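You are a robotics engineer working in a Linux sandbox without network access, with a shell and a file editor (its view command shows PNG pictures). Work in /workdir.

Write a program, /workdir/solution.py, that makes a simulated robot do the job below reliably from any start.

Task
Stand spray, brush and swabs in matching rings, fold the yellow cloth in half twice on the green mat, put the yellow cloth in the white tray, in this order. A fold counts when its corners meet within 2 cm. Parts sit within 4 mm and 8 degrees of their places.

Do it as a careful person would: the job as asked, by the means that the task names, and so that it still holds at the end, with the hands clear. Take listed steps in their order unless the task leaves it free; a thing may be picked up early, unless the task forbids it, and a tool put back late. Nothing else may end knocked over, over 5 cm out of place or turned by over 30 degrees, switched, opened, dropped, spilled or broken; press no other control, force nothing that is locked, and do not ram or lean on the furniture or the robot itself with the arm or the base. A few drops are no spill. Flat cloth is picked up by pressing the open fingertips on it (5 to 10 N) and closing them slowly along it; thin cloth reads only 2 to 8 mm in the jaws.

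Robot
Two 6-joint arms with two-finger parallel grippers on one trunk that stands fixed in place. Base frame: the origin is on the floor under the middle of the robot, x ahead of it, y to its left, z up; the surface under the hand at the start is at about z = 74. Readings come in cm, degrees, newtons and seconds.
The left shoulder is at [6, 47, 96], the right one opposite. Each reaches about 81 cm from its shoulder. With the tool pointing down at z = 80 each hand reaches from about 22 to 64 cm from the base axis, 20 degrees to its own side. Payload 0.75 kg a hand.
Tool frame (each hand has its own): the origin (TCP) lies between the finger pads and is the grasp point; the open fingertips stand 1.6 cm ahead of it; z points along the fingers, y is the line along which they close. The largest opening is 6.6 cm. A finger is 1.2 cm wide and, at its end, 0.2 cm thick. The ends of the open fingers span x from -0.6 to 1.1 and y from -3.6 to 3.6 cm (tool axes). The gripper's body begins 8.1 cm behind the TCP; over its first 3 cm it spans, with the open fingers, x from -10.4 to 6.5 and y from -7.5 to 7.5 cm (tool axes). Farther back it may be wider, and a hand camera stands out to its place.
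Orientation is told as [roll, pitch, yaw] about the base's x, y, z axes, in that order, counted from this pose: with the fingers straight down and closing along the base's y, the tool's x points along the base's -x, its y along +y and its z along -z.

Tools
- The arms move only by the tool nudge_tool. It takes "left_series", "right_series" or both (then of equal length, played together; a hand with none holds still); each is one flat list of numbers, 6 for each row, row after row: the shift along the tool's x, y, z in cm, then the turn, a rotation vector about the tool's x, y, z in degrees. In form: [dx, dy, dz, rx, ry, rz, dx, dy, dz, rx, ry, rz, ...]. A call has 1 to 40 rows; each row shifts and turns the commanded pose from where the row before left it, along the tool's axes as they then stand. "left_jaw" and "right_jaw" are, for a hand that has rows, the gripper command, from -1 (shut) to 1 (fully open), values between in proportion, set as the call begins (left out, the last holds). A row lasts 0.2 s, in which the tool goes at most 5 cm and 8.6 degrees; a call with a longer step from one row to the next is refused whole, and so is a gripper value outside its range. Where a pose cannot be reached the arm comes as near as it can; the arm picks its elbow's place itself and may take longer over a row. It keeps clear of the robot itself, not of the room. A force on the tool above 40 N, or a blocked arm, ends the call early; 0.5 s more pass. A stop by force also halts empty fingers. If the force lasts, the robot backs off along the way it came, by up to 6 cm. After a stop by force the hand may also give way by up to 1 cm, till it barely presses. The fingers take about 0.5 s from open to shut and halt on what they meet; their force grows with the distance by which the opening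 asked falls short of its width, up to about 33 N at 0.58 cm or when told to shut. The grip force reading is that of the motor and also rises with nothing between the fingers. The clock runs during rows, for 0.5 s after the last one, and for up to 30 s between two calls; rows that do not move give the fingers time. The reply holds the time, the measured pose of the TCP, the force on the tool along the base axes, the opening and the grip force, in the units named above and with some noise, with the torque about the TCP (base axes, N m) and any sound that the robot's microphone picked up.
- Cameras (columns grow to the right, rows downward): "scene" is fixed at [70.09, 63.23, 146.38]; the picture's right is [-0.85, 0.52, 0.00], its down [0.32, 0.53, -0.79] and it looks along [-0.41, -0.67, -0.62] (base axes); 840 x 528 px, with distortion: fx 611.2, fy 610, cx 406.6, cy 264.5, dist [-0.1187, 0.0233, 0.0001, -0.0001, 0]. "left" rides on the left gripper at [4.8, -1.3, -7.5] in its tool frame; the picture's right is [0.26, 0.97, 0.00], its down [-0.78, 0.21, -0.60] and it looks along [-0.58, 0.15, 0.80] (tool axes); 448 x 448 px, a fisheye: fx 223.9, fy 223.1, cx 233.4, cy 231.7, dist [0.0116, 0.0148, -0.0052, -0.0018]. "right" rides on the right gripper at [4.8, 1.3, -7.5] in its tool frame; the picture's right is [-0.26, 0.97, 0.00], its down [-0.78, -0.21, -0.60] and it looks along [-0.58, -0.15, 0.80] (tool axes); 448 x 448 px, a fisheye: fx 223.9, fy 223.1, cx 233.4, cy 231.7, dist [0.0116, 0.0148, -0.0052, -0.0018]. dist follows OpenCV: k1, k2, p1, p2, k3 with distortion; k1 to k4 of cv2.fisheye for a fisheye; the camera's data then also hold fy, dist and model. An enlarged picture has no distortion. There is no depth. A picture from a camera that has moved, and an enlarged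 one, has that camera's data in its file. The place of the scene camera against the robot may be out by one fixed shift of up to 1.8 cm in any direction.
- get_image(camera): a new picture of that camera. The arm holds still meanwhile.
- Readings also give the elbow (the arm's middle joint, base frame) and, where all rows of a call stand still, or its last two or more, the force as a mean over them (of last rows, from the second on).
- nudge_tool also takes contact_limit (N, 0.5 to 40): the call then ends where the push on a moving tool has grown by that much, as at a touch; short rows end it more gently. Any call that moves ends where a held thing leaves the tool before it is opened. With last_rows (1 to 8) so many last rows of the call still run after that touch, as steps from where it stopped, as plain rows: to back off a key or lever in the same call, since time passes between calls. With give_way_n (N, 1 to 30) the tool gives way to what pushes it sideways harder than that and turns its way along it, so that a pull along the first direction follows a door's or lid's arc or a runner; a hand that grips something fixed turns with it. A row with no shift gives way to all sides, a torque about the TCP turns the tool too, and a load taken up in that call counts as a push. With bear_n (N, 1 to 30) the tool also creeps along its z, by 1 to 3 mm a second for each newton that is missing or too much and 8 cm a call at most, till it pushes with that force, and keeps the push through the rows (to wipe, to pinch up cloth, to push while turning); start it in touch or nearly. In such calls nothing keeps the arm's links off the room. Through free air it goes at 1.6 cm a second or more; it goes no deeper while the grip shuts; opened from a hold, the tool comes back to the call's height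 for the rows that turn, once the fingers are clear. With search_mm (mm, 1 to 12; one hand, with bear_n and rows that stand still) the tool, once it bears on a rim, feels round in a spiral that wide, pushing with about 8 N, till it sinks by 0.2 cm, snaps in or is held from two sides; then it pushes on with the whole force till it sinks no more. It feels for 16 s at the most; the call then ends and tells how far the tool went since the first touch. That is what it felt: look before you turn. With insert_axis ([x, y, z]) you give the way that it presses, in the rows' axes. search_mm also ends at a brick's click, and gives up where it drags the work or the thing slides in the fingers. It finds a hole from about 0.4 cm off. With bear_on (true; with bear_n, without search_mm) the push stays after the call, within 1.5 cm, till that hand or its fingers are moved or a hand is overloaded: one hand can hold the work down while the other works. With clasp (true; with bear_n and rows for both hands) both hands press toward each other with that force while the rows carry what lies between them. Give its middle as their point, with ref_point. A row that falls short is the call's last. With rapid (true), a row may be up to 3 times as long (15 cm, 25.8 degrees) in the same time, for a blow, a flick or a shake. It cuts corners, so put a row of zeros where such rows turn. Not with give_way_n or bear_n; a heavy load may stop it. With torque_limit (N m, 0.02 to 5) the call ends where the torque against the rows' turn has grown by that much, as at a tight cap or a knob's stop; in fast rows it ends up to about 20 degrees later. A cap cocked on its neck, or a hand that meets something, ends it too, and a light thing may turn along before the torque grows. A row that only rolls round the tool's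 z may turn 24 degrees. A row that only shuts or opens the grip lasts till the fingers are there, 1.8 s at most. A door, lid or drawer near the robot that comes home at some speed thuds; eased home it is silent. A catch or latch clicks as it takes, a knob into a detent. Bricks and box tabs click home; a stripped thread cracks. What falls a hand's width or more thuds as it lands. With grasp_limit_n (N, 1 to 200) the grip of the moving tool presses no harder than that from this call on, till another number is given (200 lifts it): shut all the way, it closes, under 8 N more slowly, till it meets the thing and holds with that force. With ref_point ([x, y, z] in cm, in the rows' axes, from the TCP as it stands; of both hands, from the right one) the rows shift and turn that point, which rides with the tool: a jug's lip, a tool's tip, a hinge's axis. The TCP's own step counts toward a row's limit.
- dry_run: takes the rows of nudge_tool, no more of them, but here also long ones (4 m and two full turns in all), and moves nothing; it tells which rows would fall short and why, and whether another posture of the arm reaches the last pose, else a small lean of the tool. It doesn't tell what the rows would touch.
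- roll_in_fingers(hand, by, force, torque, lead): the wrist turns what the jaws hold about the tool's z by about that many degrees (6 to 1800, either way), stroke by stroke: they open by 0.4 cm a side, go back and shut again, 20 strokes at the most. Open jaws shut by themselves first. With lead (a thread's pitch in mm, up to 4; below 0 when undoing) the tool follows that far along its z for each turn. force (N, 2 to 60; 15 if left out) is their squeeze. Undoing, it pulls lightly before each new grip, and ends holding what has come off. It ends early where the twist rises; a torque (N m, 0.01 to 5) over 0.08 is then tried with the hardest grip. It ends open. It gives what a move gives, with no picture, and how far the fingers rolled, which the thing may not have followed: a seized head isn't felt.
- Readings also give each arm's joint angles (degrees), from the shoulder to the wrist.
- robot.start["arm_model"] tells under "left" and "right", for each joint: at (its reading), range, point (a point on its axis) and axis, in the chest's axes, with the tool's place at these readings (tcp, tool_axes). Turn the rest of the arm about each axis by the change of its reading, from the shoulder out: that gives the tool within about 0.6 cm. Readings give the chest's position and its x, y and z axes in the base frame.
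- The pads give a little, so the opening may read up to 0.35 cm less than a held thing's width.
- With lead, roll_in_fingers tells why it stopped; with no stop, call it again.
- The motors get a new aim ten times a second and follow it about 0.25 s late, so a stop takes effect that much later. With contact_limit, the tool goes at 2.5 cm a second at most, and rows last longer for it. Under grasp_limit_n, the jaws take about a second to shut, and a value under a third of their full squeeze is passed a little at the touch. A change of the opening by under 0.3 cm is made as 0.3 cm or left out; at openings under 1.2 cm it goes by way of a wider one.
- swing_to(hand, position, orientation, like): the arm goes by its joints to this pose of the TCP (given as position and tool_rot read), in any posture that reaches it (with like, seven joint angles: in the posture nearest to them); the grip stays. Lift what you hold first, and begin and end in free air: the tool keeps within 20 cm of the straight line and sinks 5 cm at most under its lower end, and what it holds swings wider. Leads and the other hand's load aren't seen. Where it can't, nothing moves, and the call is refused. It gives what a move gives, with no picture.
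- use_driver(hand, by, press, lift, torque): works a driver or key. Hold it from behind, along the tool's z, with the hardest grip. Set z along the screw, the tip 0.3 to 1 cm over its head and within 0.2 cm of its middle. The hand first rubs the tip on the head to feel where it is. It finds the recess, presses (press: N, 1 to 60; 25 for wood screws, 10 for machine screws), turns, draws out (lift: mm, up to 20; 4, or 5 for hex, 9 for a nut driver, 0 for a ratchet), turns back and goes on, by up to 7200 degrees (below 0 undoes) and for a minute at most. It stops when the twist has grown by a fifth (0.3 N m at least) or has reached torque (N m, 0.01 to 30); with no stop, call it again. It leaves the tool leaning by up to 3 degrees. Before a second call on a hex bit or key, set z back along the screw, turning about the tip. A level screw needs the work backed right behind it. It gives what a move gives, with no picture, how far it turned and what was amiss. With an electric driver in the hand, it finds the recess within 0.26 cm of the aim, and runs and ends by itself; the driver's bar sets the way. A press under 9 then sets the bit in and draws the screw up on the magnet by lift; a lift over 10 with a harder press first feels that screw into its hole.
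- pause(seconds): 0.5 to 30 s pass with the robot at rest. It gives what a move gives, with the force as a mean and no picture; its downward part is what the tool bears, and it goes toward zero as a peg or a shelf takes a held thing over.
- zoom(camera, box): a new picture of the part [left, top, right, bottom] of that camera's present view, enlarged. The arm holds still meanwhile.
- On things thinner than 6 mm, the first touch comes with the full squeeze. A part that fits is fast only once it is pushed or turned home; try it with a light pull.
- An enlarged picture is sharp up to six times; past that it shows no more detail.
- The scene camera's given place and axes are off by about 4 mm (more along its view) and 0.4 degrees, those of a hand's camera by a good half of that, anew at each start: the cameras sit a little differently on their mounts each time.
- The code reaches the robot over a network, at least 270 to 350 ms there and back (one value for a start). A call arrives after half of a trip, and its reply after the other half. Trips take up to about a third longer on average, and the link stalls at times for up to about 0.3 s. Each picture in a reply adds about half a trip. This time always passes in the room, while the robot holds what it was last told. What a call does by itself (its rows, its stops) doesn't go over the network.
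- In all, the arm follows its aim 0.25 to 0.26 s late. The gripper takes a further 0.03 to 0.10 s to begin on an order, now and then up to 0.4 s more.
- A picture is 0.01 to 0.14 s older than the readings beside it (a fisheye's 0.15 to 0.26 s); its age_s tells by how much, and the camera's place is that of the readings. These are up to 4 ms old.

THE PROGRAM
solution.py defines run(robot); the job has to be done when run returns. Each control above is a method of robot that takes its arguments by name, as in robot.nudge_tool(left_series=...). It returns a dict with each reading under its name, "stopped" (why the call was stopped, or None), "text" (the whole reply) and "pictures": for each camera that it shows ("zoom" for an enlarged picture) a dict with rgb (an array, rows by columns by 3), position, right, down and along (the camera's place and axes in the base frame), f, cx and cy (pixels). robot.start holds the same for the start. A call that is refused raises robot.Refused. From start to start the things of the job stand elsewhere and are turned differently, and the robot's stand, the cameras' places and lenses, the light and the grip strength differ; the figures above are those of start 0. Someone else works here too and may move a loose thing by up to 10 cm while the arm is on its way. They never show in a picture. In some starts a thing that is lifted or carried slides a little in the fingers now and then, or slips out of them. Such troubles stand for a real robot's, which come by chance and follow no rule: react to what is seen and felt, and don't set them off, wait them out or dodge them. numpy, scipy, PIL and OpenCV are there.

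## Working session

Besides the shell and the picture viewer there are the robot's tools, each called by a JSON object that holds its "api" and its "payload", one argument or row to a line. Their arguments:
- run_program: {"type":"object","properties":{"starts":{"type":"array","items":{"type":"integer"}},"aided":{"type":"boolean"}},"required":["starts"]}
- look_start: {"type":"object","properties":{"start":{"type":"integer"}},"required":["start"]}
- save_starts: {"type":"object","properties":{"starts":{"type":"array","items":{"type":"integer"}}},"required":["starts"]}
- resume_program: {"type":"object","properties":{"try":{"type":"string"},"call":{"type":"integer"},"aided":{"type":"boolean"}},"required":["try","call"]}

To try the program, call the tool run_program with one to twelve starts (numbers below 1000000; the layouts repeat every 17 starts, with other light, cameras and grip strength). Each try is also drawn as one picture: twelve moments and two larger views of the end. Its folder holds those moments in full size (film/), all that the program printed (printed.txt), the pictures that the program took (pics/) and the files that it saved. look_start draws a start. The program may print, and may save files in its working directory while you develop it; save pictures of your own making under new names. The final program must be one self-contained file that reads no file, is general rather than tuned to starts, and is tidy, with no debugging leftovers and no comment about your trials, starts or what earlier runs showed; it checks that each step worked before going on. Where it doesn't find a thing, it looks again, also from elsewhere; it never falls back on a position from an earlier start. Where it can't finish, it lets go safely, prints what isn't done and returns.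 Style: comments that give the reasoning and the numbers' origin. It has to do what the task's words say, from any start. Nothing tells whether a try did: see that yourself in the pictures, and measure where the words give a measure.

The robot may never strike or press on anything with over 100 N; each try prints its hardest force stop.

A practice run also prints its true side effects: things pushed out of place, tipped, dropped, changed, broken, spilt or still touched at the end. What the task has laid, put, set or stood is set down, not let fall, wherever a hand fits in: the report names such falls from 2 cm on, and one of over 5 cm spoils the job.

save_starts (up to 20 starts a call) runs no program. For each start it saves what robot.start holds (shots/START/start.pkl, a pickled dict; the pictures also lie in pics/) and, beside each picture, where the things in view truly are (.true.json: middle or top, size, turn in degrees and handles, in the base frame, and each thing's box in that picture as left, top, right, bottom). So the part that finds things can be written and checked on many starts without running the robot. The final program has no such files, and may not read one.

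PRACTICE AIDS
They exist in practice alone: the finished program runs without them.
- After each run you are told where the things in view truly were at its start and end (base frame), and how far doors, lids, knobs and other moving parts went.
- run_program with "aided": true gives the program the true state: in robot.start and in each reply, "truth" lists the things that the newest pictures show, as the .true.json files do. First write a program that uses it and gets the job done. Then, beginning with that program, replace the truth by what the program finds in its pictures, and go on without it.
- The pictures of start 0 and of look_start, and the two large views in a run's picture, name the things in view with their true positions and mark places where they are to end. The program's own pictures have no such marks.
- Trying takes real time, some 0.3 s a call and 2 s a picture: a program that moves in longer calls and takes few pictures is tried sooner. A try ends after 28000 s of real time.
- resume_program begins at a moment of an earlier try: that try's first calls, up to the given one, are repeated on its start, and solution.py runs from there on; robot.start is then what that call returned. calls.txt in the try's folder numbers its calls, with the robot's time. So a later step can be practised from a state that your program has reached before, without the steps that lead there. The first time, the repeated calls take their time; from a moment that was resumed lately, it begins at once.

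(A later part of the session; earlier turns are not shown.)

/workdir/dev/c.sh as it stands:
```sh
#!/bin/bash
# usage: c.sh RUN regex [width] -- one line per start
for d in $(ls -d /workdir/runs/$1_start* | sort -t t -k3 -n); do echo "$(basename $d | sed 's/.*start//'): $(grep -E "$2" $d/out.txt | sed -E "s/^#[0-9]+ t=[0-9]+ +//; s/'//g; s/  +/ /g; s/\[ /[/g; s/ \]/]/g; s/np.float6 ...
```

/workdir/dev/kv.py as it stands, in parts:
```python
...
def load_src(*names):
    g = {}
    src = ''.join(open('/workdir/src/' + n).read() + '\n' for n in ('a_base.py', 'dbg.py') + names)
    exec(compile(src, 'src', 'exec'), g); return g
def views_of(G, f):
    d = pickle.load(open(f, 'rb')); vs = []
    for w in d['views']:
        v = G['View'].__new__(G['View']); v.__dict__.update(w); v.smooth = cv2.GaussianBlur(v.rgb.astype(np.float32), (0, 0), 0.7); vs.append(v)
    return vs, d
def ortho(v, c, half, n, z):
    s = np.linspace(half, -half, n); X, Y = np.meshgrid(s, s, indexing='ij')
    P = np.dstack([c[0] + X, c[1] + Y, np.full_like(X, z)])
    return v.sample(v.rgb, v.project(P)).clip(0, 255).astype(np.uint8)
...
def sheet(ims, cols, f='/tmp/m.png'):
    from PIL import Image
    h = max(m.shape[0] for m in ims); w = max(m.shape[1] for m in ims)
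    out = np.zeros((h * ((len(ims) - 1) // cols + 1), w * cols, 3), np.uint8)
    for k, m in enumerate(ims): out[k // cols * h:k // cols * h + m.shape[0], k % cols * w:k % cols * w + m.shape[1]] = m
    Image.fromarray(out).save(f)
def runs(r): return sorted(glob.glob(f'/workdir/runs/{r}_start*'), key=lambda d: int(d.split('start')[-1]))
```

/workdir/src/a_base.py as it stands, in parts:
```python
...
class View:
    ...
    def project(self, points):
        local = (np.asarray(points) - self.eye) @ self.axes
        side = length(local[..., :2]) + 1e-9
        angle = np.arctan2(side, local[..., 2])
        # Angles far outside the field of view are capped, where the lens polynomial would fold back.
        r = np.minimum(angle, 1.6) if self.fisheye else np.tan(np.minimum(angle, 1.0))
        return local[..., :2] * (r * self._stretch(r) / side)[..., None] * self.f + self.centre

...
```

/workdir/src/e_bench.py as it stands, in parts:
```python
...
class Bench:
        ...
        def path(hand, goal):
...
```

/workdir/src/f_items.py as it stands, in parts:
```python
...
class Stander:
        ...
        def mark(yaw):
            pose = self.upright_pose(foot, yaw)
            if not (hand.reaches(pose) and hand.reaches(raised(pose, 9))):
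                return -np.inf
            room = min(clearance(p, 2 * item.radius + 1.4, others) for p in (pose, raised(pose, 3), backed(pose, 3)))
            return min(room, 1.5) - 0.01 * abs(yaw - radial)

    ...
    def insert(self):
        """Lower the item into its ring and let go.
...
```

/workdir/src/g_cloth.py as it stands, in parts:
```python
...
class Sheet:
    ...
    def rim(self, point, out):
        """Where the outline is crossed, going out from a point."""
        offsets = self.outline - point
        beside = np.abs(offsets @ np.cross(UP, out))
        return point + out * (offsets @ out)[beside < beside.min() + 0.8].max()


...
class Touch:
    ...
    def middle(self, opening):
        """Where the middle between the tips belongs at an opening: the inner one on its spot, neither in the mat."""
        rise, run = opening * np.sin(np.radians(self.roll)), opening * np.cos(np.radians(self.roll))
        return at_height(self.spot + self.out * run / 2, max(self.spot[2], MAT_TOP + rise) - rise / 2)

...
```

```bash
cd /workdir/src; cat g_cloth.py e_bench.py
```

```text
# ---------------------------------------------------------------- seeing the cloth

LAYER = 0.2   # the cloth's thickness


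def level(vector):
    return at_height(vector, 0)


def is_cloth(view, points):
    """Red against blue tells the cloth (0.28 and more) from mat and tray (under 0.05), also in the shade."""
    red, _, blue = np.moveaxis(view.colours(points), -1, 0)
    return (red - blue) / (red + blue + 20) > 0.13


def cloth_outline(views, middle, z):
    """The outline of what is yellow in some view and green in none; None if that is no more than a scrap."""
    step, half = 0.2, 36
    grid = table_grid(middle, half, step) + UP * (z - TABLE)
    yellow, green = np.zeros((2, len(grid)), bool)
    for view in views:
        colours, shown = view.colours(grid), view.shows(grid)
        yellow |= is_yellow(colours) & shown
        green |= is_green(colours) & shown
    side = round(len(grid) ** 0.5)
    area = (yellow & ~green).reshape(side, side).astype(np.uint8)
    # The rim of the wooden top beside the table may pass for yellow, but only in strips under 2 cm wide.
    area &= cv2.dilate(cv2.morphologyEx(area, cv2.MORPH_OPEN, np.ones((11, 11))), np.ones((7, 7)))
    area = cv2.morphologyEx(area, cv2.MORPH_OPEN, np.ones((3, 3)))
    LOG.image(np.dstack([area * 255, yellow.reshape(side, side) * np.uint8(255), green.reshape(side, side) * np.uint8(100)]).transpose(1, 0, 2)[::-1, ::-1].copy(), 'map')  # dbg
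    contours = cv2.findContours(area, cv2.RETR_EXTERNAL, cv2.CHAIN_APPROX_NONE)[0]
    contour = max(contours, key=cv2.contourArea, default=None)
    if contour is None or cv2.contourArea(contour) * step ** 2 < 80:
        return None
    return grid.reshape(side, side, 3)[contour[:, 0, 1], contour[:, 0, 0]]


class Sheet:
    """The cloth as it lies, open or folded: a four-sided figure.

    Its corners are counted from the near left one: near left, near right, far right, far left.
    """

    def __init__(self, outline):
        self.outline = outline
        yaw = (cv2.minAreaRect(outline[:, :2].astype(np.float32))[2] + 45) % 90 - 45
        self.away, self.left = heading(yaw), heading(yaw + 90)
        self.normals = [(a * self.away, b * self.left) for a, b in ((-1, 1), (-1, -1), (1, -1), (1, 1))]
        self.corners = np.array([outline[np.argmax(outline @ (a + b))] for a, b in self.normals])
        self.middle = self.corners.mean(0)
        self.size = np.array([np.ptp(outline @ self.away), np.ptp(outline @ self.left)])

    def rim(self, point, out):
        """Where the outline is crossed, going out from a point."""
        offsets = self.outline - point
        beside = np.abs(offsets @ np.cross(UP, out))
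        return point + out * (offsets @ out)[beside < beside.min() + 0.8].max()


def rim_in(view, guess, out, reach):
    """Where the cloth's outline crosses the line through a guess; None if it doesn't show there."""
    steps = np.arange(-reach, reach, 0.05)
    lines = guess + np.linspace(-1.5, 1.5, 13)[:, None, None] * np.cross(UP, out) + steps[:, None] * out
    ends = np.argmin(is_cloth(view, lines), 1)
    seen = (ends > 0) & view.shows(lines[np.arange(len(ends)), ends] + 0.2 * out)
    return guess + out * np.median(steps[ends[seen]]) if seen.sum() > 2 else None


def outermost(view, guess, out, reach):
    """The point of the cloth near a guess that lies farthest in a direction; None if its end doesn't show."""
    points = table_grid(guess, reach, 0.05) + UP * (guess[2] - TABLE)
    side = round(len(points) ** 0.5)
    cloth = cv2.morphologyEx(is_cloth(view, points).reshape(side, side).astype(np.uint8), cv2.MORPH_OPEN, np.ones((4, 4)))
    points = points[cloth.ravel() > 0]
    if not len(points):
        return None
    point = points[np.argmax(points @ out)]
    return point if np.abs(point - guess).max() < reach - 0.15 and view.shows(point + 0.2 * unit(out)) else None


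def top_corner(view, guess, a, b):
    """The corner of the top layer, where edges that face a and b meet within 5 cm of a guess; or None.

    An edge on the layer under it shows as a thin shadow, 5 % darker or more; the nap varies by 2 %.
    The top layer hides all that lies within its corner, so of all corners it is the innermost.
    """
    steps = np.arange(-7.5, 5, 0.05)
    grid = guess + steps[:, None, None] * a + steps[:, None] * b
    light = np.log(view.colours(grid)[..., :2].sum(-1) + 20)
    cloth = is_cloth(view, grid) & view.shows(grid) & view.shows(grid + 0.5 * (a + b))

    def arms(light, cloth):
        """How well an edge runs for 2.5 cm up to each point, at a slant of up to 16 degrees."""
        before, earlier = np.roll(light, 4, 0), np.roll(light, 8, 0)
        fall = np.clip(before - light - np.maximum(earlier - before, 0), -0.03, 0.05) * np.roll(cloth, 4, 0)
        lines = [cv2.line(np.zeros((31, 51), np.float32), (48, 15), (0, 15 + rise), 1) for rise in range(-14, 15)]
        return np.max([cv2.filter2D(fall.astype(np.float32), -1, line / line.sum(), anchor=(50, 15)) for line in lines], 0)

    marks = np.minimum(arms(light, cloth), arms(light.T, cloth.T).T) - 0.028
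    marks[:50] = marks[:, :50] = 0
    count, labels = cv2.connectedComponents((marks > 0).astype(np.uint8))
    corners = [np.average(grid[labels == k], 0, marks[labels == k]) for k in range(1, count)]
    return min(corners, key=lambda corner: corner @ (a + b), default=None)


# ---------------------------------------------------------------- touching the cloth

def smooth_step(x):
    x = np.clip(x, 0, 1)
    return x * x * (3 - 2 * x)


def mirrored(vector, normal):
    return vector - 2 * (vector @ normal) * normal


class Touch:
    """A hand's stance on the cloth: one fingertip on `spot`, the other toward `out` from it.

    A positive roll lowers the outer fingertip. Of the two yaws that close along `out`, the nearer to `yaw`
    is taken. Both tips must touch, so the tool may lean only in the plane of its pads: by the first of
    `leans`, away from its shoulder, that the arm can take.
    """

    def __init__(self, hand, spot, out, yaw, roll=0.0, leans=range(0, 41, 2)):
        self.hand, self.spot, self.out, self.roll = hand, spot, out, roll
        self.yaw = min((bearing(out) + 90, bearing(out) - 90), key=lambda choice: abs(wrap(choice - yaw)))
        outward = 1 if abs(wrap(self.yaw - bearing(spot - hand.shoulder))) < 90 else -1
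        for self.lean in outward * np.r_[leans, leans[0]]:
            self.axes = self.rolled(roll)
            self.tip = np.array([np.clip(0.06 * self.lean, -0.6, 0.6), 0, TIP])   # leaning, a tip stands on its corner
            # The soft joints make 8 N from a command about 4 cm under the surface, so that must be in reach too.
            if all(hand.reaches(self.pose(spot + UP * height, self.axes)) for height in (-4.5, 5)):
                break

    def rolled(self, roll):
        return turn(np.cross(UP, self.out) * roll) @ tool_axes(self.yaw, self.lean)

    def pose(self, point, axes):
        return point - axes @ self.tip, axes

    def within_reach(self, point, axes):
        return self.hand.within_reach(self.pose(point, axes), self.tip)

    def middle(self, opening):
        """Where the middle between the tips belongs at an opening: the inner one on its spot, neither in the mat."""
        rise, run = opening * np.sin(np.radians(self.roll)), opening * np.cos(np.radians(self.roll))
        return at_height(self.spot + self.out * run / 2, max(self.spot[2], MAT_TOP + rise) - rise / 2)

    @property
    def point(self):
        """The middle between the fingertips."""
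        return self.hand.pose[0] + self.hand.pose[1] @ self.tip

    @property
    def holds(self):
        """Cloth in the jaws reads 0.17 or more, empty jaws read 0."""
        return self.hand.opening > 0.12


def hands_of(touches):
    return [touch.hand for touch in touches]


def jaws_of(touches, opening):
    return {touch.hand: opening for touch in touches}


def bearing_down(touches, force):
    """The options of a call that presses straight down, however the tools lean."""
    return {"bear_n": force, "insert_axis": unit(sum(-UP @ t.hand.pose[1] for t in touches)).round(3).tolist()}


class Fingers:
    """The small movements of which all work on the cloth is made, for one hand or for both at once."""

    def __init__(self, bench):
        self.bench, self.rig = bench, bench.rig

    def hover(self, touches, opening, height=4.5, shut=False):
        """Bring hands over their spots, and let their cameras tell where they truly are."""
        self.bench.travel({t.hand: t.pose(t.middle(opening) + UP * height, t.axes) for t in touches},
                          jaws=jaws_of(touches, 0 if shut else opening))
        return [self.bench.locate(t.hand) for t in touches]

    def press(self, touches, opening, force):
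        """Set the fingertips down. Where they stop tells the hand's height better than its camera did."""
        self.rig.move({t.hand: [t.pose(t.middle(opening) + UP * height, t.axes) for height in (2.5, -0.2)]
                       for t in touches}, step=0.6, pressing=True, jaws=jaws_of(touches, opening))
        self.rig.stay(hands_of(touches), 7, **bearing_down(touches, force))
        for t in touches:
            miss = t.point - t.middle(opening)
            P('  touch', t.hand.name, t.lean, miss, LOG.calls[-1][t.hand.name]['F'])  # dbg
            t.hand.correct(-UP * (miss[2] + 0.07), np.eye(3))   # the cloth gives a little
            t.spot = t.spot + level(miss)

    def gather(self, touches, force):
        """Shut slowly while pressing, so that the cloth rises between the fingers."""
        for _ in range(3):   # the call may end early, when the ridge gives way in the jaws
            if not self.rig.stay(hands_of(touches), 14, jaws=jaws_of(touches, 0), grasp_limit_n=7.9,
                                 **bearing_down(touches, force)):
                break
        self.rig.stay(hands_of(touches), 3, jaws=jaws_of(touches, 0), grasp_limit_n=200)

    def sweep(self, touches, opening, last, force):
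        """Shut or open by small steps while the hands follow, so that the inner fingers stay put."""
        drifts = []  # dbg
        wide = max(opening, last)
        steps = [*np.arange(wide, 1.15, -0.7), 0]   # the gripper takes no finer steps under 1.2
        for step in (steps if last < opening else steps[::-1])[1:]:
            self.rig.push({t.hand: at_height(t.middle(step) - t.point, (t.middle(step) - t.middle(opening))[2])
                           for t in touches}, 2, jaws=jaws_of(touches, step), grasp_limit_n=200,
                          **bearing_down(touches, force))
            opening = step
            drifts.append([round(float((t.point - t.middle(t.hand.opening)) @ t.out), 1) for t in touches])  # dbg
        self.rig.stay(hands_of(touches), 3, jaws=jaws_of(touches, last))
        P('  swept', *zip(*drifts), [t.hand.opening for t in touches])  # dbg

    def drag(self, hand, spot, shift):
        """Slide the top layer with shut fingers; the pads take it along, and the layers under it stay."""
        radial = bearing(spot - hand.shoulder)
        for lean in range(0, 41, 5):
            t = Touch(hand, spot, heading(radial + 90), radial, leans=range(lean, 45, 2))
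            if min(clearance(t.pose(point, t.axes), 0, self.bench.obstacles()) for point in (spot, spot + shift)) > 2:
                break
        self.hover([t], 0)
        self.press([t], 0, 4)
        goal = t.point + shift
        for _ in range(3):   # friction keeps the hand up to 0.5 cm behind its command
            rest = level(goal - t.point)
            if rest @ unit(shift) < 0.2:
                break
            self.rig.push({hand: rest}, int(length(rest) / 0.5) + 1, **bearing_down([t], 4))
        t.spot = t.point
        self.lift([t], 3)

    def lift(self, touches, height):
        """Pressing has crept the command down by an unknown length, so it is taken back until the tips rise."""
        for _ in range(5):
            for t in touches:
                t.hand.goal = t.hand.read
            self.rig.move({t.hand: [raised(t.hand.pose, max(height, 1.0))] for t in touches}, step=1.0)
            touches = [t for t in touches if t.point[2] < t.spot[2] + height / 3]
            if not touches:
                break

    def follow(self, touches, place, shares, step=1.2):
        """Lead the fingertips along place(touch, share) = (point, axes)."""
        return self.rig.move({t.hand: [t.within_reach(*place(t, share)) for share in shares] for t in touches},
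                             step=step, hold=1)

    def shift(self, touches, offset, step=1.0, **options):
        self.rig.move({t.hand: [t.within_reach(t.point + offset, t.hand.pose[1])] for t in touches}, step=step, **options)


# ---------------------------------------------------------------- what is known of the bench

TRAVEL = TABLE + 16.5   # at this height of the TCP the whole hand clears the standing spray
GOOD_FIT = 0.55         # a right fit has 0.7 and more of its outline on edges, a wrong one under 0.5


class Bench:
    """Where the mat, the tray and the loose items were last seen, and the ways to look for them."""

    def __init__(self, robot):
        self.rig = Rig(robot)
        self.left, self.right = self.rig.hands
        self.mat = self.tray = None
        self.places = {}     # (foot, axis) of each item that isn't in its ring
        self.filled = []     # the items that are

    def locate(self, hand, spread=(0.4, 1.5)):
        """Correct a hand's pose by what its camera sees of the mat; returns the corrected view."""
        view = self.rig.look(hand)
        about = hand.pose[0]
        shift, rotation, count = register(view, self.mat, about, spread)
        P('locate', hand.name, shift, turn_vector(rotation), count)  # dbg
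        if count < 60:
            return view
        hand.correct(shift, rotation)
        return view.moved(shift, rotation, about)

    def survey(self):
        """Find the mat, and calibrate all three cameras on it."""
        scene = self.rig.look()
        self.mat = find_mat(scene)
        if self.mat is None:
            # The arms may hide it: with the hands apart, any of the cameras will do.
            self.rig.move({hand: [(np.array([32, 22 * hand.side, TABLE + 30]), tool_axes(0))] for hand in self.rig.hands})
            scene = self.rig.look()
            self.mat = find_mat(scene) or find_mat(self.rig.look(self.left)) or find_mat(self.rig.look(self.right))
        if self.mat is None:
            raise Trouble("the green mat was not found")
        self.rig.move({hand: [(self.mat.middle + [-10, 13 * hand.side, 18], tool_axes(0))] for hand in self.rig.hands},
                      step=4.5, hold=1)
        for hand in self.rig.hands:
            self.locate(hand, (2.0, 5.0))
        # The arms know the base frame better than the scene camera does, so the mat is placed by them.
        common = at_height((self.left.shift + self.right.shift) / 2, 0)
        self.mat = Mat(self.mat.middle - common, self.mat.yaw)
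        for hand in self.rig.hands:
            hand.correct(-common, np.eye(3))
        self.rig.scene_error = register(scene, self.mat, scene.eye, (2.0, 0.5))[:2]
        P('mat', self.mat.middle, self.mat.yaw, self.left.shift, self.right.shift)  # dbg

    def parked(self, hand):
        """A pose beside the mat's near corner, out of the other hand's way."""
        return self.mat.middle + [-15, 28 * hand.side, 22], tool_axes(0)

    def travel(self, poses, **options):
        """Take hands to poses by way of the travelling height."""
        def path(hand, goal):
            start, end = (hand.within_reach((at_height(pose[0], max(pose[0][2], TRAVEL)), pose[1]))
                          for pose in (hand.pose, goal))
            point, axes = blend(start, end, 0.5)
            # The shorter way round may lead through the end of the last joint; then take the other.
            twists = [wrap(bearing(pose[1][:, 1]) - 90 - bearing(pose[0] - hand.shoulder))
                      for pose in (start, (point, axes), end)]
            if abs(twists[1] - (twists[0] + twists[2]) / 2) > 90:
                axes = axes @ turn(UP * 180)
            return [start, (point, axes), end, goal]

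        return self.rig.move({hand: path(hand, goal) for hand, goal in poses.items()}, hold=1, **options)

    def overview(self, spot):
        """Views of a spot from the right hand, above and in front of it, and from the scene camera."""
        hand = self.right
        yaw = bearing(spot - hand.shoulder)
        self.travel({hand: (at_height(spot, TABLE + 19) - heading(yaw) * 9, tool_axes(yaw, 25))},
                    jaws={hand: FULL_OPENING}, step=4.0)
        return [self.locate(hand), self.rig.look()]

    def overviews(self, spot):
        """One overview after another: first of a spot, then of the places round it."""
        for offset in ((0, 0), (4, 13), (4, -13), (-14, 8), (-14, -14), (0, 0)):
            yield self.overview(spot + np.r_[offset, 0])

    def work_area(self):
        """The table as far as the right hand reaches."""
        grid = table_grid(self.right.shoulder, 80, 0.4)
        return grid[(length(grid - at_height(self.right.shoulder, TABLE)) < 80) & (grid[:, 0] > 20)]

    def see_tray(self, views):
        """Follow the tray in the first view, or else look for it anew in all. Tells whether it was seen."""
        for anew in (False, True):
            guess = find_tray(views, self.work_area(), self.filled) if anew else self.tray
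            if guess is not None:
                tray, fit = guess.fitted(views[:1])
                P('tray', anew, tray.foot, round(tray.yaw, 1), round(fit, 2), TRUE('white tray'))  # dbg
                if fit > GOOD_FIT:
                    self.tray = tray
                    return True
        return False

    def beyond_tray(self):
        """The spot from which the rings and the things behind them show in one picture."""
        self.tray = self.tray or find_tray([self.rig.look()], self.work_area(), self.filled)
        if self.tray is None:
            return self.mat.middle + [8, -MAT_SIZE * 0.8, 0]   # the right arm's own part of the table
        return self.tray.foot + heading(self.tray.yaw) * 8

    def see_items(self, views):
        """Note which items stand in their rings and where the others are; those not seen are forgotten."""
        grid = self.work_area()
        grid = grid[~self.tray.holds(grid, 0.5) & (length(grid - self.tray.foot) < 40)]
        self.places = {}
        for item in ITEMS:
            if item in self.filled:
                continue
            foot, mark = find_standing(views, item, grid)
            if mark > 0.3:
                foot, _, fit = fit_item(views[:1], item, foot, UP, (1, 1, 0.3), 0.1, 0.8)
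                P('found', item.name, foot, round(mark, 2), round(fit, 2), TRUE(NAMES[item.name]))  # dbg
                if fit > GOOD_FIT:
                    self.places[item] = foot, UP

    def obstacles(self, but=None):
        return np.concatenate([self.tray.surface()] + [item.surface(*place) for item, place in self.places.items()
                                                       if item is not but])
```

```bash
cd /workdir; dev/c.sh 040 ' V |lips|DRAG1|HELD|  top|steer|STEER|FOLD2|GRIPPED|TRAY|gaps|STROKED|Trouble|UNSEEN|rim None' 90 "s/ c0 .*//; s/ z .* max/ max/"
```

```text
1: V (0.25, .45) 0 none (30, 1.6, 4) 0|lips L true [3.5 -2.1] w 13.36 in -3.3|lips R true [0 -2.3] w 15.86 in .3|DRAG1 L -5.3|lips L true [6.2 -2.9] w 13.65 in -3.7|lips R true [.3 -2.8] w 15.42 in .1|DRAG1 L -4.7|lips L true [6 -3.2] w 13.44 in -2.9|lips R true [.3 -3] w 12.63 in .2|DRAG1 R -6.7|lips L true [5.9 -3.5] w 13.35 in -2.2|lips R true [7 -2.3] w None in None|DRAG1 L -5.3| raise Trouble("the corners of the first fold dont meet")|<run_path>.Trouble: the corners of the first fold dont meet|
20: V (0.25, -.4) 0 iron (30, 1.6, 4) 0|UNSEEN L [43.01 23.31 74.4] [None, array([58.81, 25.1 , 74.4])]|UNSEEN L [43.01 23.29 74.4] [None, array([58.81, 25.1 , 74.4])]|UNSEEN L [43.01 23.29 74.4] [None, array([58.86, 25.1 , 74.4])]|UNSEEN L [43.01 23.31 74.4] [None, array([58.86, 25.1 , 74.4])]|UNSEEN L [43.01 23.29 74.4] [None, array([58.86, 25.1 , 74.4])]| raise Trouble("the cloth could not be picked up")|<run_path>.Trouble: the cloth could not be picked up|
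39: V (0.25, .45) 0 roll (40, 1.3, 4) 0|lips L true [-.1 -.8] w 15.9 in .2|lips R true [-.1 -.7] w 15.98 in .2|HELD a [-.8 -3.1 -4.2] b [0 2.5 2.2] max 4.9|top [-4.5 2.3] [-3.4 2.6] .19|steer [1.5 -2 1.9 -2]|STEER a [-.8 .8 -.3] b [0 .3 0] max 2.0|top [-.5 -.1] [.7 .2] .19|FOLD2 a [-.8 1 -.1] b [.1 .3 -.1] max 1.8|top [-.2 -.2] [.8 .3] 2.47|GRIPPED a [-.9 .9 -.2] b [-.1 .4 -.2] max 1.8|TRAY a [-.8 1.1 -.1] b [-0 .3 -.1] max 1.9|gaps True [1.3 .4]|STROKED a [-.4 1.9 1] b [-0 .3 -1] max 2.3|gaps True [0 0]|
58: V (0.25, 1.5) 0 none (40, 1.3, 4) 0|lips L true [.1 -2.2] w 16.0 in .7|lips R true [-2.2 -2.1] w 16.29 in -.3|HELD a [-2.2 -1.3 -4.7] b [.1 .3 2.8] max 5.5|top [-4.6 2.9] [-4.7 2.8] .22|steer [1.2 -2.5 1.3 -2.5]|STEER a [-2.1 2.5 -.4] b [0 -3.1 0] max 5.5|top [2 -3.1] [-0 -0] .22|steer [.7 3 .5 2.9]|STEER a [-2.1 2.5 -.5] b [0 -2.4 .7] max 5.2|top [2.5 -2.3] [-.7 .7] .22|FOLD2 a [-2.1 2.5 -.6] b [0 -2.4 .9] max 5.2|top [2.5 -2.3] [-.7 .9] 2.54|GRIPPED a [-2.1 2.6 -.9] b [0 -2.3 1] max 5.2|TRAY a [-1.9 1.4 -.5] b [0 -2.1 1.2] max 4.6|gaps True [.6 2.8]|
80: V (0.25, .45) 0 iron (30, 1.6, 4) -12|lips L true [-.3 -.8] w 15.75 in -.1|lips R true [-.1 -.7] w 16.02 in .2|HELD a [1.2 -4.1 -3.5] b [-4.8 2.3 2.6] max 8.9|top [1.2 -4.7] [-3.6 2.6] .25|steer [2.6 3.9 2.4 3.4]|STEER a [1.3 -4.4 -4] b [-4.5 4.9 5.4] max 11.2|top [1.3 -4.5] [-4.1 5.4] .25|steer [2.8 4.4 .1 .1]|STEER a [1.3 -4.4 -4] b [-4.5 4.9 5.4] max 11.2|top [1.3 -4.5] [-4.1 5.4] .25|FOLD2 a [1.4 -4.3 -3.5] b [-4.9 4.8 4.9] max 11.3|top [0 .1] [-3.5 4.9] 2.55|GRIPPED a [0 -3 -2.2] b [-5.1 5.6 5.7] max 11.1|TRAY a [0 -2.2 -1.2] b [-5.1 4.5 4.6] max 10.0|gaps True [.3 -.1]|
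95: V (-.7, .45) 0 roll (30, 1.6, 4) -12|lips L true [2.7 -1.8] w 14.47 in -2.4|lips R true [-.2 -1.8] w 16.12 in .3|DRAG1 L -3.1|lips L true [5.1 -2.4] w 12.87 in -4.9|lips R true [0 -2.2] w 15.85 in .3|DRAG1 L -6.3|lips L true [11 -2.5] w None in None|lips R true [.1 -2.8] w 12.29 in .3|DRAG1 R -7.4|lips L true [9.8 -3.5] w None in None|lips R true [7.1 -3] w None in None|HELD a [-3.5 -1.2 -3.6] b [9.8 11.9 4.2] max 12.1|top [2.2 2.3] None .24|steer [-4.2 -2 -4 -2]|STEER a [-3.4 -.4 -4.4] b [9.5 8.6 1.2] max 10.1|top [3.1 -1.1] None .24|steer [-2.4 1 -2.7 .9]|STEER a [-3.3 -.5 -4.8] b [9.4 7.9 0] max 9.9|top [2.8 -1.9] [.1 -.3] .24|FOLD2 a [-3.3 -.3 -4.7] b [9.5 7.9 .1] max 10.0|top [3.2 -1.8] [.1 -.3] 2.53|GRIPPED a [-3.8 -.7 -4.6] b [9.3 7.9 -0] max 10.0|TRAY a [-2.4 -0 -3.4] b [8.1 7.1 -.6] max 8.8|gaps True [.8 .7]|
116: V (0.25, .45) 1.0 none (40, 1.3, 4) -12|lips L true [-.2 -.7] w 15.68 in -.1|lips R true [-.1 -.7] w 16.13 in .2|HELD a [-.7 .7 -1.1] b [-.3 .2 .5] max 1.8|top [-1.2 .5] [.5 .3] .23|steer [.2 -.5 .1 -.4]|STEER a [-.7 1.3 -.5] b [-.3 -.3 -0] max 2.0|top [-.7 .1] [1.1 -.2] .23|steer [.2 -.2 .1 -.1]|STEER a [-.7 1.4 -.4] b [-.4 -.5 -.1] max 2.1|top [-.6 -.1] [1.2 -.4] .23|FOLD2 a [-.7 1.4 -.3] b [-.4 -.5 -.1] max 2.1|top [-.5 -0] [1.4 -.4] 2.52|GRIPPED a [-.8 1.4 -.4] b [-.3 -.4 0] max 2.2|TRAY a [-.9 1.3 -.2] b [-.2 -.5 .2] max 2.2|gaps True [1.1 .3]|
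121: V (0.25, -.4) 1.0 iron (40, 1.3, 4) -12|lips L true [-.3 .4] w 15.57 in .5|lips R true [2.9 .4] w 17.2 in .3|DRAG1 R 2.4|lips L true [0 -.7] w 15.66 in .1|lips R true [.3 -.7] w 16.13 in .2|HELD a [1 -3.5 -2.8] b [-4.2 1.4 .9] max 7.2|top [.9 -4.1] [0 -0] .24|steer [2.3 3.4 2.4 3.4]|STEER a [1 -2.6 -2] b [-4.2 4 3.8] max 9.0|top [1 -4.1] [-2.1 3.8] .24|steer [2.7 4 3 4.1]|STEER a [1.1 -1.3 -.9] b [-4.2 7.3 7.1] max 11.8|top [2.4 -4.2] None .24|FOLD2 a [1.1 -1 -.5] b [-4.2 7.2 7.2] max 11.7|top None None 2.52|GRIPPED a [-1.1 2.6 2.9] b [-4.2 6.8 6.6] max 11.7|TRAY a [-1.3 1.8 1.6] b [-4.3 5.6 5.8] max 10.8|gaps True [1.8 -.1]|STROKED a [-1.2 1.1 .9] b [-4.2 5.6 5.7] max 10.5|gaps True [.3 -.1]|
152: V (0.25, .45) 1.0 roll (30, 1.6, 4) 0|lips L true [-.3 -.8] w 15.76 in -.1|lips R true [.1 -.7] w 16.05 in .1|HELD a [-.9 -.4 -1.9] b [-.3 1.1 1.2] max 2.3|top [-2 1.2] [-.5 1.1] .22|steer [.3 -1.1 .4 -1]|STEER a [-.8 1.2 -.3] b [-.3 -.3 -.1] max 2.0|top [-.4 -.1] [1.1 -.3] .22|FOLD2 a [-.8 1.2 -.3] b [-.3 -.2 -0] max 2.0|top [-.4 0] [1.1 -.3] 2.54|GRIPPED a [-.8 1.3 -.1] b [-.3 -.3 -0] max 2.1|TRAY a [-.7 .6 -.4] b [-.3 -.2 .1] max 1.9|gaps True [1 .1]|
164: V (0.25, 1.5) 1.0 none (30, 1.6, 4) 0|UNSEEN L [42.48 22.85 74.4] [None, array([58.49, 24.96, 74.4])]|UNSEEN L [42.38 22.83 74.4] [None, array([58.39, 25.01, 74.4])]|UNSEEN L [42.38 22.83 74.4] [None, array([58.44, 25.01, 74.4])]|UNSEEN L [42.38 22.83 74.4] [None, array([58.44, 25.01, 74.4])]|UNSEEN L [42.49 22.82 74.4] [None, array([58.44, 25.01, 74.4])]| raise Trouble("the cloth could not be picked up")|<run_path>.Trouble: the cloth could not be picked up|
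176: V (0.25, .45) 1.0 iron (40, 1.3, 4) 0|lips L true [-0 -.8] w 15.92 in .4|lips R true [.2 -.7] w 16.1 in .2|HELD a [.5 -3.9 -3.9] b [-4.3 2.5 2.5] max 8.1|top [.5 -4.3] [-4 2.5] .23|steer [2.8 3.5 3.5 3.7]|STEER a [.6 -1.7 -1.7] b [-4.3 5 5.1] max 9.7|top [.6 -4.2] [-1.9 5.1] .23|steer [3.2 4.1 0 0]|STEER a [.6 -1.6 -1.7] b [-4.3 5 5.1] max 9.7|top [.6 -4.2] [-1.9 5.2] .23|FOLD2 a [.6 -1.6 -1.7] b [-4.3 4.9 5.1] max 9.7|top [-1.5 4.8] [-1.8 5.1] 2.52|GRIPPED a [-.8 .1 -0] b [-4.3 5.2 5.5] max 9.8|TRAY a [-.9 .2 -.1] b [-4.1 4.8 5.4] max 9.7|gaps True [.2 .3]|
202: V (-.7, .45) 1.0 roll (40, 1.3, 4) 0|lips L true [2.7 -2.8] w 17.06 in .2|lips R true [-.9 -2.5] w 15.25 in .2|DRAG1 L 2.1|lips L true [.1 -1.9] w 15.56 in .1|lips R true [-.5 -1.6] w 15.46 in .2|HELD a [-1.5 -2 -3.6] b [.2 1.7 1.2] max 3.8|top [-3.7 1.1] [-2.1 1.7] .24|steer [1.8 -1 1.9 -1.1]|STEER a [-1.4 1.3 -.4] b [.2 .3 -.2] max 2.7|top [-.4 -.2] [1.2 .3] .25|FOLD2 a [-1.4 1.3 -.3] b [.2 .3 -.2] max 2.7|top [-.3 -.3] [1.3 .3] 2.54|GRIPPED a [-1.4 1.4 -.3] b [.2 .3 -.2] max 2.8|TRAY a [-1.3 1.4 -.1] b [.2 .2 0] max 2.7|gaps True [.9 .2]|
```

```bash
cd /workdir; grep -E 'SEE|stance|touch|NIP|LAID|locate' runs/040_start1/out.txt | head -24; cat dev/kv.py; ls runs/040_start1/ runs/040_start20 | tr '\n' ' '; dev/c.sh 040 'touch|NIP' 60 | cut -c1-170
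```

```text
#3 t=3 locate left [-0.48  0.31 -0.29] [ 0.11 -1.17 -3.36] 330
#4 t=3 locate right [-0.58  0.71  0.55] [-0.39 -1.66 -4.64] 281
#7 t=8 locate right [0.   0.07 0.06] [ 0.55 -0.03  0.04] 73
#10 t=12 locate left [-0.01  0.   -0.01] [0.05 0.03 0.02] 275
#11 t=12 locate right [ 0.07 -0.07 -0.05] [-0.79 -0.01  0.01] 212
#12 t=12 SEE 1 [32.92 33.09] [45.79 10.02] -0.4
#12 t=12   stance left 1.3 31.2 0
#12 t=12   stance right 1.3 7.7 0
#14 t=19 locate left [ 0.14 -0.27  0.04] [ 0.01 -1.26 -0.12] 370
#15 t=19 locate right [-0.01 -0.42 -0.07] [0.18 0.08 0.  ] 356
#15 t=19   stance left 1.3 31.2 0
#15 t=19   stance right 1.3 7.6 0
#17 t=26   touch left 0 [ 0.11 -0.17 -0.27] [-2.9, -0.3, 11.8]
#17 t=26   touch right 0 [0.13 0.03 0.54] [-6.2, -7.5, 10.9]
#20 t=36 NIP [0.22, 0.22]
#23 t=48 LAID [0.26, 0.22]
#27 t=57 locate left [-0.14  0.18 -0.13] [0.26 1.29 0.2 ] 213
#28 t=57 locate right [-0.17  0.05  0.4 ] [ 0.37  0.03 -0.24] 155
#29 t=57 SEE 2 [17.5  34.22] [38.14  4.82] 2.2
#33 t=63 locate left [0.04 0.01 0.04] [-0.03 -0.46 -0.35] 170
#35 t=69   touch left 0 [-0.25 -0.08 -0.33] [-2.4, 3.2, 8.1]
#40 t=78 locate left [-0.03 -0.01 -0.31] [0.04 0.46 0.37] 208
#41 t=78 locate right [-0.04  0.08  0.08] [-0.14 -0.14  0.05] 151
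#42 t=78 SEE 2 [17.8 34.4] [39.19  4.67] 0.0
import sys, pickle, glob, os, re
import numpy as np, cv2
def load_src(*names):
    g = {}
    src = ''.join(open('/workdir/src/' + n).read() + '\n' for n in ('a_base.py', 'dbg.py') + names)
    exec(compile(src, 'src', 'exec'), g); return g
def views_of(G, f):
    d = pickle.load(open(f, 'rb')); vs = []
    for w in d['views']:
        v = G['View'].__new__(G['View']); v.__dict__.update(w); v.smooth = cv2.GaussianBlur(v.rgb.astype(np.float32), (0, 0), 0.7); vs.append(v)
    return vs, d
def ortho(v, c, half, n, z):
    s = np.linspace(half, -half, n); X, Y = np.meshgrid(s, s, indexing='ij')
    P = np.dstack([c[0] + X, c[1] + Y, np.full_like(X, z)])
    return v.sample(v.rgb, v.project(P)).clip(0, 255).astype(np.uint8)
def mark(m, c, half, p, col):
    n = m.shape[0]; cv2.circle(m, (int((half - (p[1] - c[1])) / 2 / half * n), int((half - (p[0] - c[0])) / 2 / half * n)), 2, col, -1)
def sheet(ims, cols, f='/tmp/m.png'):
    from PIL import Image
    h = max(m.shape[0] for m in ims); w = max(m.shape[1] for m in ims)
    out = np.zeros((h * ((len(ims) - 1) // cols + 1), w * cols, 3), np.uint8)
    for k, m in enumerate(ims): out[k // cols * h:k // cols * h + m.shape[0], k % cols * w:k % cols * w + m.shape[1]] = m
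    Image.fromarray(out).save(f)
def runs(r): return sorted(glob.glob(f'/workdir/runs/{r}_start*'), key=lambda d: int(d.split('start')[-1]))
runs/040_start1/: calls.txt dbg_012_map.png dbg_029_map.png dbg_042_map.png dbg_055_map.png dbg_068_map.png film film.png keep_012_see.pkl keep_015_hover1_left.pkl keep_015_hover1_right.pkl keep_029_see.pkl keep_030_lips_left.pkl keep_031_lips_right.pkl keep_042_see.pkl keep_043_lips_left.pkl keep_044_lips_right.pkl keep_055_see.pkl keep_056_lips_left.pkl keep_057_lips_right.pkl keep_068_see.pkl keep_069_lips_left.pkl keep_070_lips_right.pkl log.pkl out.txt pics printed.txt solution.py  runs/040_start20: calls.txt dbg_012_map.png dbg_019_map.png dbg_026_map.png dbg_033_map.png dbg_040_map.png film film.png keep_012_see.pkl keep_015_hover1_left.pkl keep_015_unseen.pkl keep_019_see.pkl keep_022_hover1_left.pkl keep_022_unseen.pkl keep_026_see.pkl keep_029_hover1_left.pkl keep_029_unseen.pkl keep_033_see.pkl keep_036_hover1_left.pkl keep_036_unseen.pkl keep_040_see.pkl keep_043_hover1_left.pkl keep_043_unseen.pkl log.pkl out.txt pics printed.txt solution.py 1: touch L 0 [.11 -.17 -.27] [-2.9, -.3, 11.8]|touch R 0 [.13 .03 .54] [-6.2, -7.5, 10.9]|NIP [.22, .22]|touch L 0 [-.25 -.08 -.33] [-2.4, 3.2, 8.1]|touch L 0 [-.01 -.14 
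20:  touches, sheet = self.take_by_the_middle()|
39: touch L 0 [.16 -.05 -.15] [-6.6, 6.0, 12.7]|touch R 0 [.04 .12 -.26] [-3.7, -2.1, 14.2]|NIP [.27, .27]|touch R 0 [-0 .11 .12] [-.9, -.5, 9.8]|touch R 0 [.16 .25 .28] 
58: touch L 0 [.09 -.08 -.22] [-8.1, 3.8, 11.3]|touch R 0 [.21 .22 .11] [-5.0, -5.2, 10.5]|NIP [.22, .22]|touch R 0 [-.08 -.07 -.02] [-2.6, -6.6, 12.0]|touch R 0 [.16 .16
80: touch L 0 [.01 -.05 -.32] [-5.4, 2.0, 12.9]|touch R 0 [.25 .16 -.12] [-5.3, -4.6, 10.8]|NIP [.23, .23]|touch L 0 [.04 .06 -.5] [-.3, .0, 9.0]|touch R 0 [.05 -.15 .24]
95: touch L 0 [.02 -.04 .09] [-6.1, 4.1, 11.6]|touch R 0 [-.01 .04 -.05] [-9.3, -9.1, 10.2]|NIP [.22, .24]|touch L 0 [.09 .02 .12] [-4.3, 3.1, 7.2]|touch L 0 [.16 .04 .12
116: touch L 0 [-.19 -.03 -.13] [-7.2, 5.2, 14.3]|touch R 0 [.11 -.1 -.26] [-1.6, -1.3, 9.0]|NIP [.29, .2]|touch R 0 [.17 -.02 .07] [-2.3, -6.3, 10.1]|touch R 0 [.13 .26 
121: touch L 0 [.03 -.15 .25] [-9.1, 6.5, 11.8]|touch R 0 [.17 -.01 -.19] [-7.0, -5.1, 12.1]|NIP [.29, .24]|touch R 0 [-.01 -.17 -.21] [-3.5, -3.0, 7.0]|touch L 0 [.11 .0
152: touch L 0 [.08 -.19 .11] [-5.1, 2.9, 11.9]|touch R 0 [.07 .06 .03] [-8.8, -8.9, 9.7]|NIP [.25, .22]|touch R 0 [.03 .11 -.06] [-2.1, -4.8, 11.6]|touch R 0 [.09 .21 .0
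164:  touches, sheet = self.take_by_the_middle()|
176: touch L 0 [.04 .14 -.5] [-4.1, 3.5, 12.9]|touch R 0 [.06 .55 .31] [.0, -.5, 12.6]|NIP [.23, .26]|touch L 0 [.02 .08 -.49] [-1.5, 3.8, 8.5]|touch R 0 [.14 -.06 .4] [-
202: touch L 0 [0 .06 .02] [-5.4, 4.9, 12.3]|touch R 0 [.07 .02 .12] [-1.6, -2.9, 9.5]|NIP [.0, .28]|touch L 0 [0 .11 .03] [-5.5, 4.6, 10.5]|NIP [.0]|touch L 0 [.13 -.21 
```

```bash
cd /workdir; cat > /tmp/a.py <<'E'
import sys; sys.path.insert(0,'/workdir/dev'); from kv import *
G=load_src('b_rig.py','c_mat.py','d_solids.py','e_bench.py','f_items.py','g_cloth.py')
ims=[]
for s in (1,20,164,152):
    f=sorted(glob.glob(f'/workdir/runs/040_start{s}/keep_*hover1_left.pkl'))[0]
    (v,),d=views_of(G,f)
    m=v.rgb.copy(); m[v.blocked>0]//=2
    for c in d['truth']['own_corners']: cv2.circle(m,tuple(v.project(np.array(c)).astype(int).tolist()),3,(255,0,0),1)
    ims.append(m)
sheet(ims,4)
# errors of the seen corners against the truth, over recent runs
for r in ('039','040'):
  for dd in runs(r):
    out=[]
    for h,ks in (('left',(0,3)),('right',(1,2))):
        fs=sorted(glob.glob(dd+f'/keep_*hover1_{h}.pkl'))
        if not fs: continue
        (v,),d=views_of(G,fs[0]); C=np.array(d['truth']['own_corners']); C[:,2]=74.4
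        al=G['unit'](C[ks[1]]-C[ks[0]]); mid=C.mean(0)
        e=[]
        for k in ks:
            p=G['outermost'](v,C[k],G['unit'](C[k]-mid),2.0); e.append(None if p is None else round(float((p-C[k])@al),2))
        out.append((h[0],e))
    print(dd[-12:],out)
E
python3 /tmp/a.py
```

```text
s/039_start6 []
/039_start19 []
/039_start34 []
/039_start55 []
/039_start73 []
/039_start94 []
039_start114 []
039_start132 []
039_start151 []
039_start154 []
039_start178 []
039_start198 []
s/040_start1 [('l', [0.36, 0.02]), ('r', [0.45, 0.06])]
/040_start20 [('l', [None, -0.07])]
/040_start39 [('l', [-0.14, -0.44]), ('r', [0.14, -0.49])]
/040_start58 [('l', [0.31, -0.04]), ('r', [0.05, -0.15])]
/040_start80 [('l', [-0.02, -0.38]), ('r', [0.18, -0.33])]
/040_start95 [('l', [None, -0.08]), ('r', [0.69, 0.34])]
040_start116 [('l', [-0.09, -0.31]), ('r', [0.35, 0.08])]
040_start121 [('l', [-0.01, -0.33]), ('r', [0.48, 0.05])]
040_start152 [('l', [None, -0.19]), ('r', [0.08, -0.21])]
040_start164 [('l', [None, -0.1])]
040_start176 [('l', [0.13, -0.37]), ('r', [0.16, -0.19])]
040_start202 [('l', [-0.2, -0.4]), ('r', [-0.15, -0.3])]
```

View /tmp/m.png

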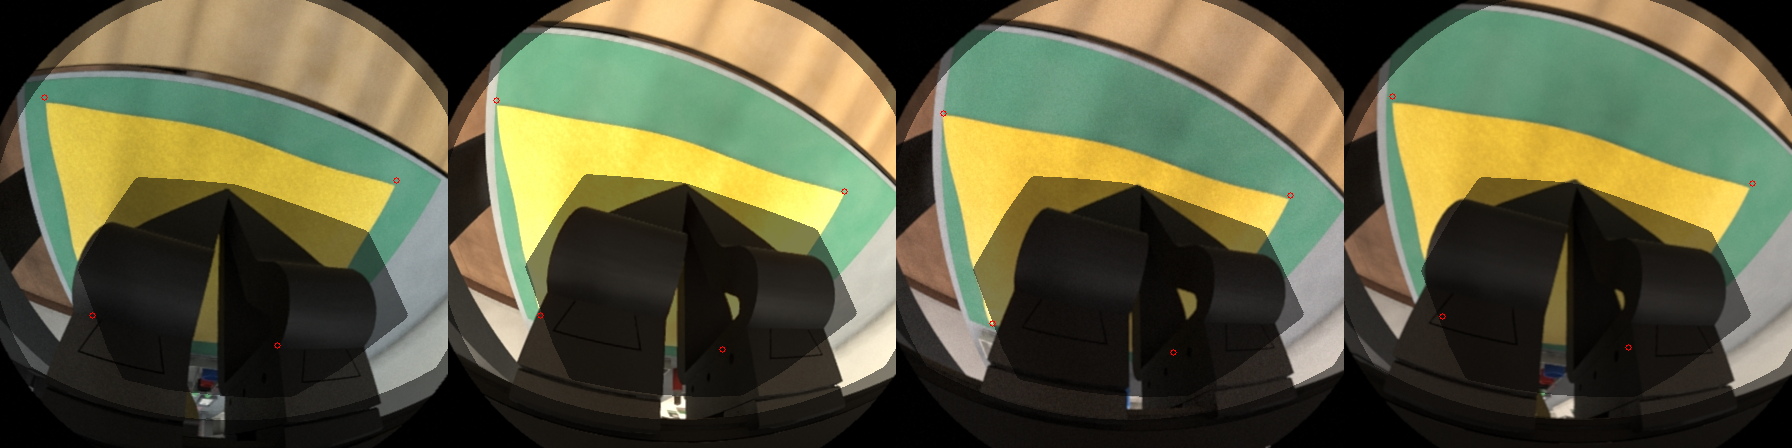

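```bash
cd /workdir; cat > /tmp/a.py <<'E'
import sys; sys.path.insert(0,'/workdir/dev'); from kv import *
G=load_src('b_rig.py','c_mat.py','d_solids.py','e_bench.py','f_items.py','g_cloth.py')
ims=[]
for s,h in ((1,'left'),(95,'left'),(202,'left'),(121,'right'),(58,'right'),(58,'left'),(152,'left'),(152,'right')):
    f=sorted(glob.glob(f'/workdir/runs/040_start{s}/keep_*lips_{h}.pkl'))[0]
    (v,z),d=views_of(G,f)
    c=d['guess']; m=ortho(z,c,7,350,74.6)
    g=m.astype(float); m=np.clip((g-np.median(g,(0,1))*0.5)*1.8,0,255).astype(np.uint8)
    for k,p in enumerate(d['truth']['own_corners']): mark(m,c,7,p,(255,0,0) if k>1 else (0,0,255))
    ims.append(m)
sheet(ims,4)
E
python3 /tmp/a.py
```

```text
(no output)
```

View /tmp/m.png

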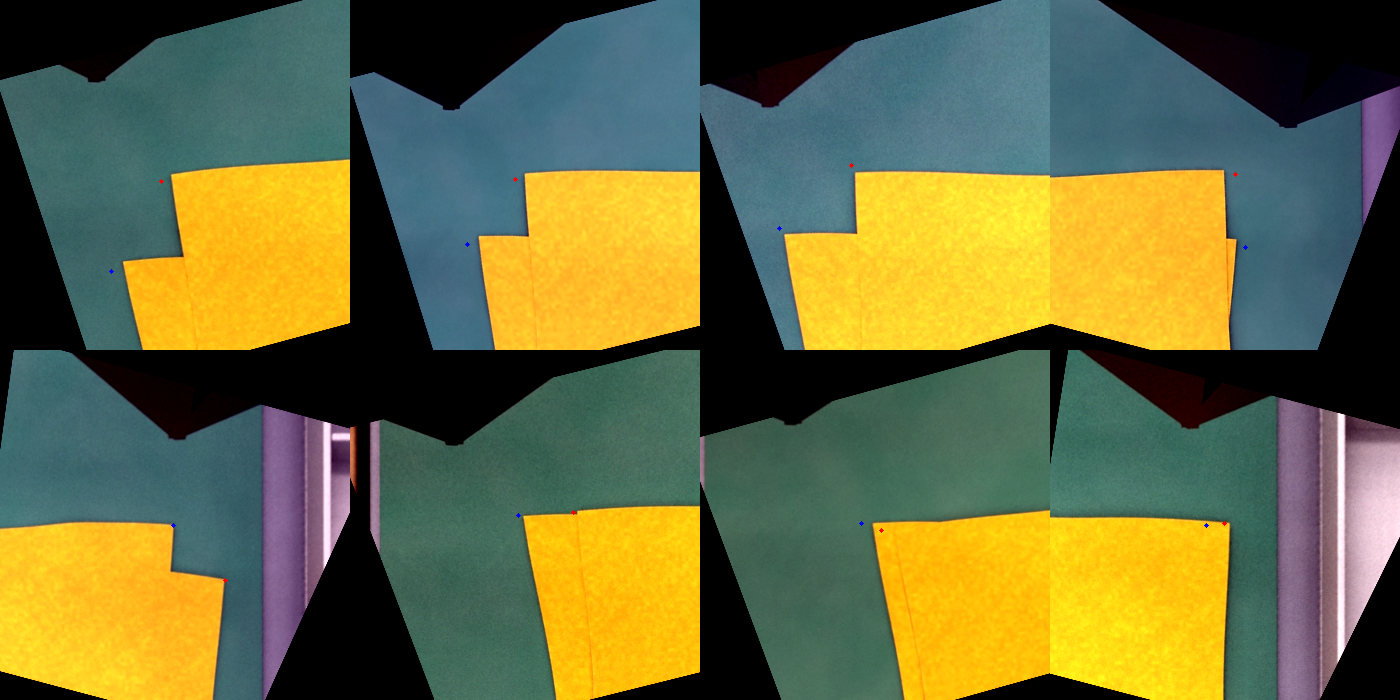

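```bash
cd /workdir; cat > /tmp/a.py <<'E'
import sys; sys.path.insert(0,'/workdir/dev'); from kv import *
G=load_src('b_rig.py','c_mat.py','d_solids.py','e_bench.py','f_items.py','g_cloth.py')
ims=[]
for dd in runs('040'):
  for f in sorted(glob.glob(dd+'/keep_*_see.pkl'))[1:3]:
    vs,d=views_of(G,f); C=np.array(d['truth']['own_corners'])
    if np.linalg.norm(C[0]-C[3])>12 or np.linalg.norm(C[0]-C[1])<20: continue
    o=G['cloth_outline'](vs,np.array([47.3,C[:,1].mean(),74.2]),74.6); S=G['Sheet'](o); a,b=S.left,S.away
    row=[]
    for side,v,k in ((1,vs[0],3),(-1,vs[1],2)):
        end=(o@a*side).max(); ws=[]
        for inset in (3.5,6):
            p=S.middle+a*(side*(end-inset)-S.middle@a)
            r=[G['rim_in'](v,S.rim(p,b*s),b*s,1.5) for s in (1,-1)]
            ws.append(None if r[0] is None or r[1] is None else round(float((r[0]-r[1])@b),1))
        row.append((round(float((C[k]-C[3-k])@b),1),ws))
    print(f[-30:-8],row,'p',round(float((C[3]-C[0])@a),1),S.size)
    if 'start58' in f or 'start1/' in f or 'start202' in f or 'start152' in f: ims.append(ortho(vs[0],S.middle,20,300,74.6)//2+ortho(vs[1],S.middle,20,300,74.6)//2)
sheet(ims[:6],6)
E
python3 /tmp/a.py
```

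```text
ns/040_start1/keep_029 [(3.5, [16.9, 17.0]), (0.0, [16.2, 16.1])] p -2.1 [17.46 34.2 ]
ns/040_start1/keep_042 [(6.2, [18.0, 17.8]), (0.3, [15.9, 16.0])] p -2.8 [17.68 34.55]
s/040_start39/keep_029 [(-0.1, [16.3, 16.1]), (-0.1, [16.2, 16.1])] p -0.8 [17.2 32.6]
s/040_start58/keep_029 [(0.1, [16.1, 16.0]), (-2.2, [17.1, 16.9])] p -2.2 [17.  34.4]
s/040_start80/keep_029 [(-0.3, [16.1, 15.9]), (-0.1, [16.1, 16.0])] p -0.8 [17.04 33.07]
s/040_start95/keep_029 [(2.7, [17.2, 17.1]), (-0.2, [16.4, 16.3])] p -1.8 [17.84 33.81]
s/040_start95/keep_042 [(5.1, [17.9, 17.8]), (0.0, [16.2, 16.1])] p -2.4 [17.99 34.19]
/040_start116/keep_029 [(-0.2, [16.1, 15.9]), (-0.1, [16.3, 16.1])] p -0.7 [17.11 33.13]
/040_start121/keep_029 [(-0.3, [15.9, 15.9]), (2.9, [17.3, 17.0])] p 0.4 [17.6 32.8]
/040_start121/keep_042 [(0.0, [16.1, 16.0]), (0.3, [16.3, 16.2])] p -0.7 [17.18 33.1 ]
/040_start152/keep_029 [(-0.3, [16.2, 16.2]), (0.1, [16.4, 16.3])] p -0.8 [17.64 32.82]
/040_start176/keep_029 [(-0.0, [16.3, 16.0]), (0.2, [16.4, 16.1])] p -0.8 [17.24 32.66]
/040_start202/keep_050 [(2.7, [17.4, 17.3]), (-0.9, [16.2, 16.1])] p -2.8 [17.92 34.07]
```

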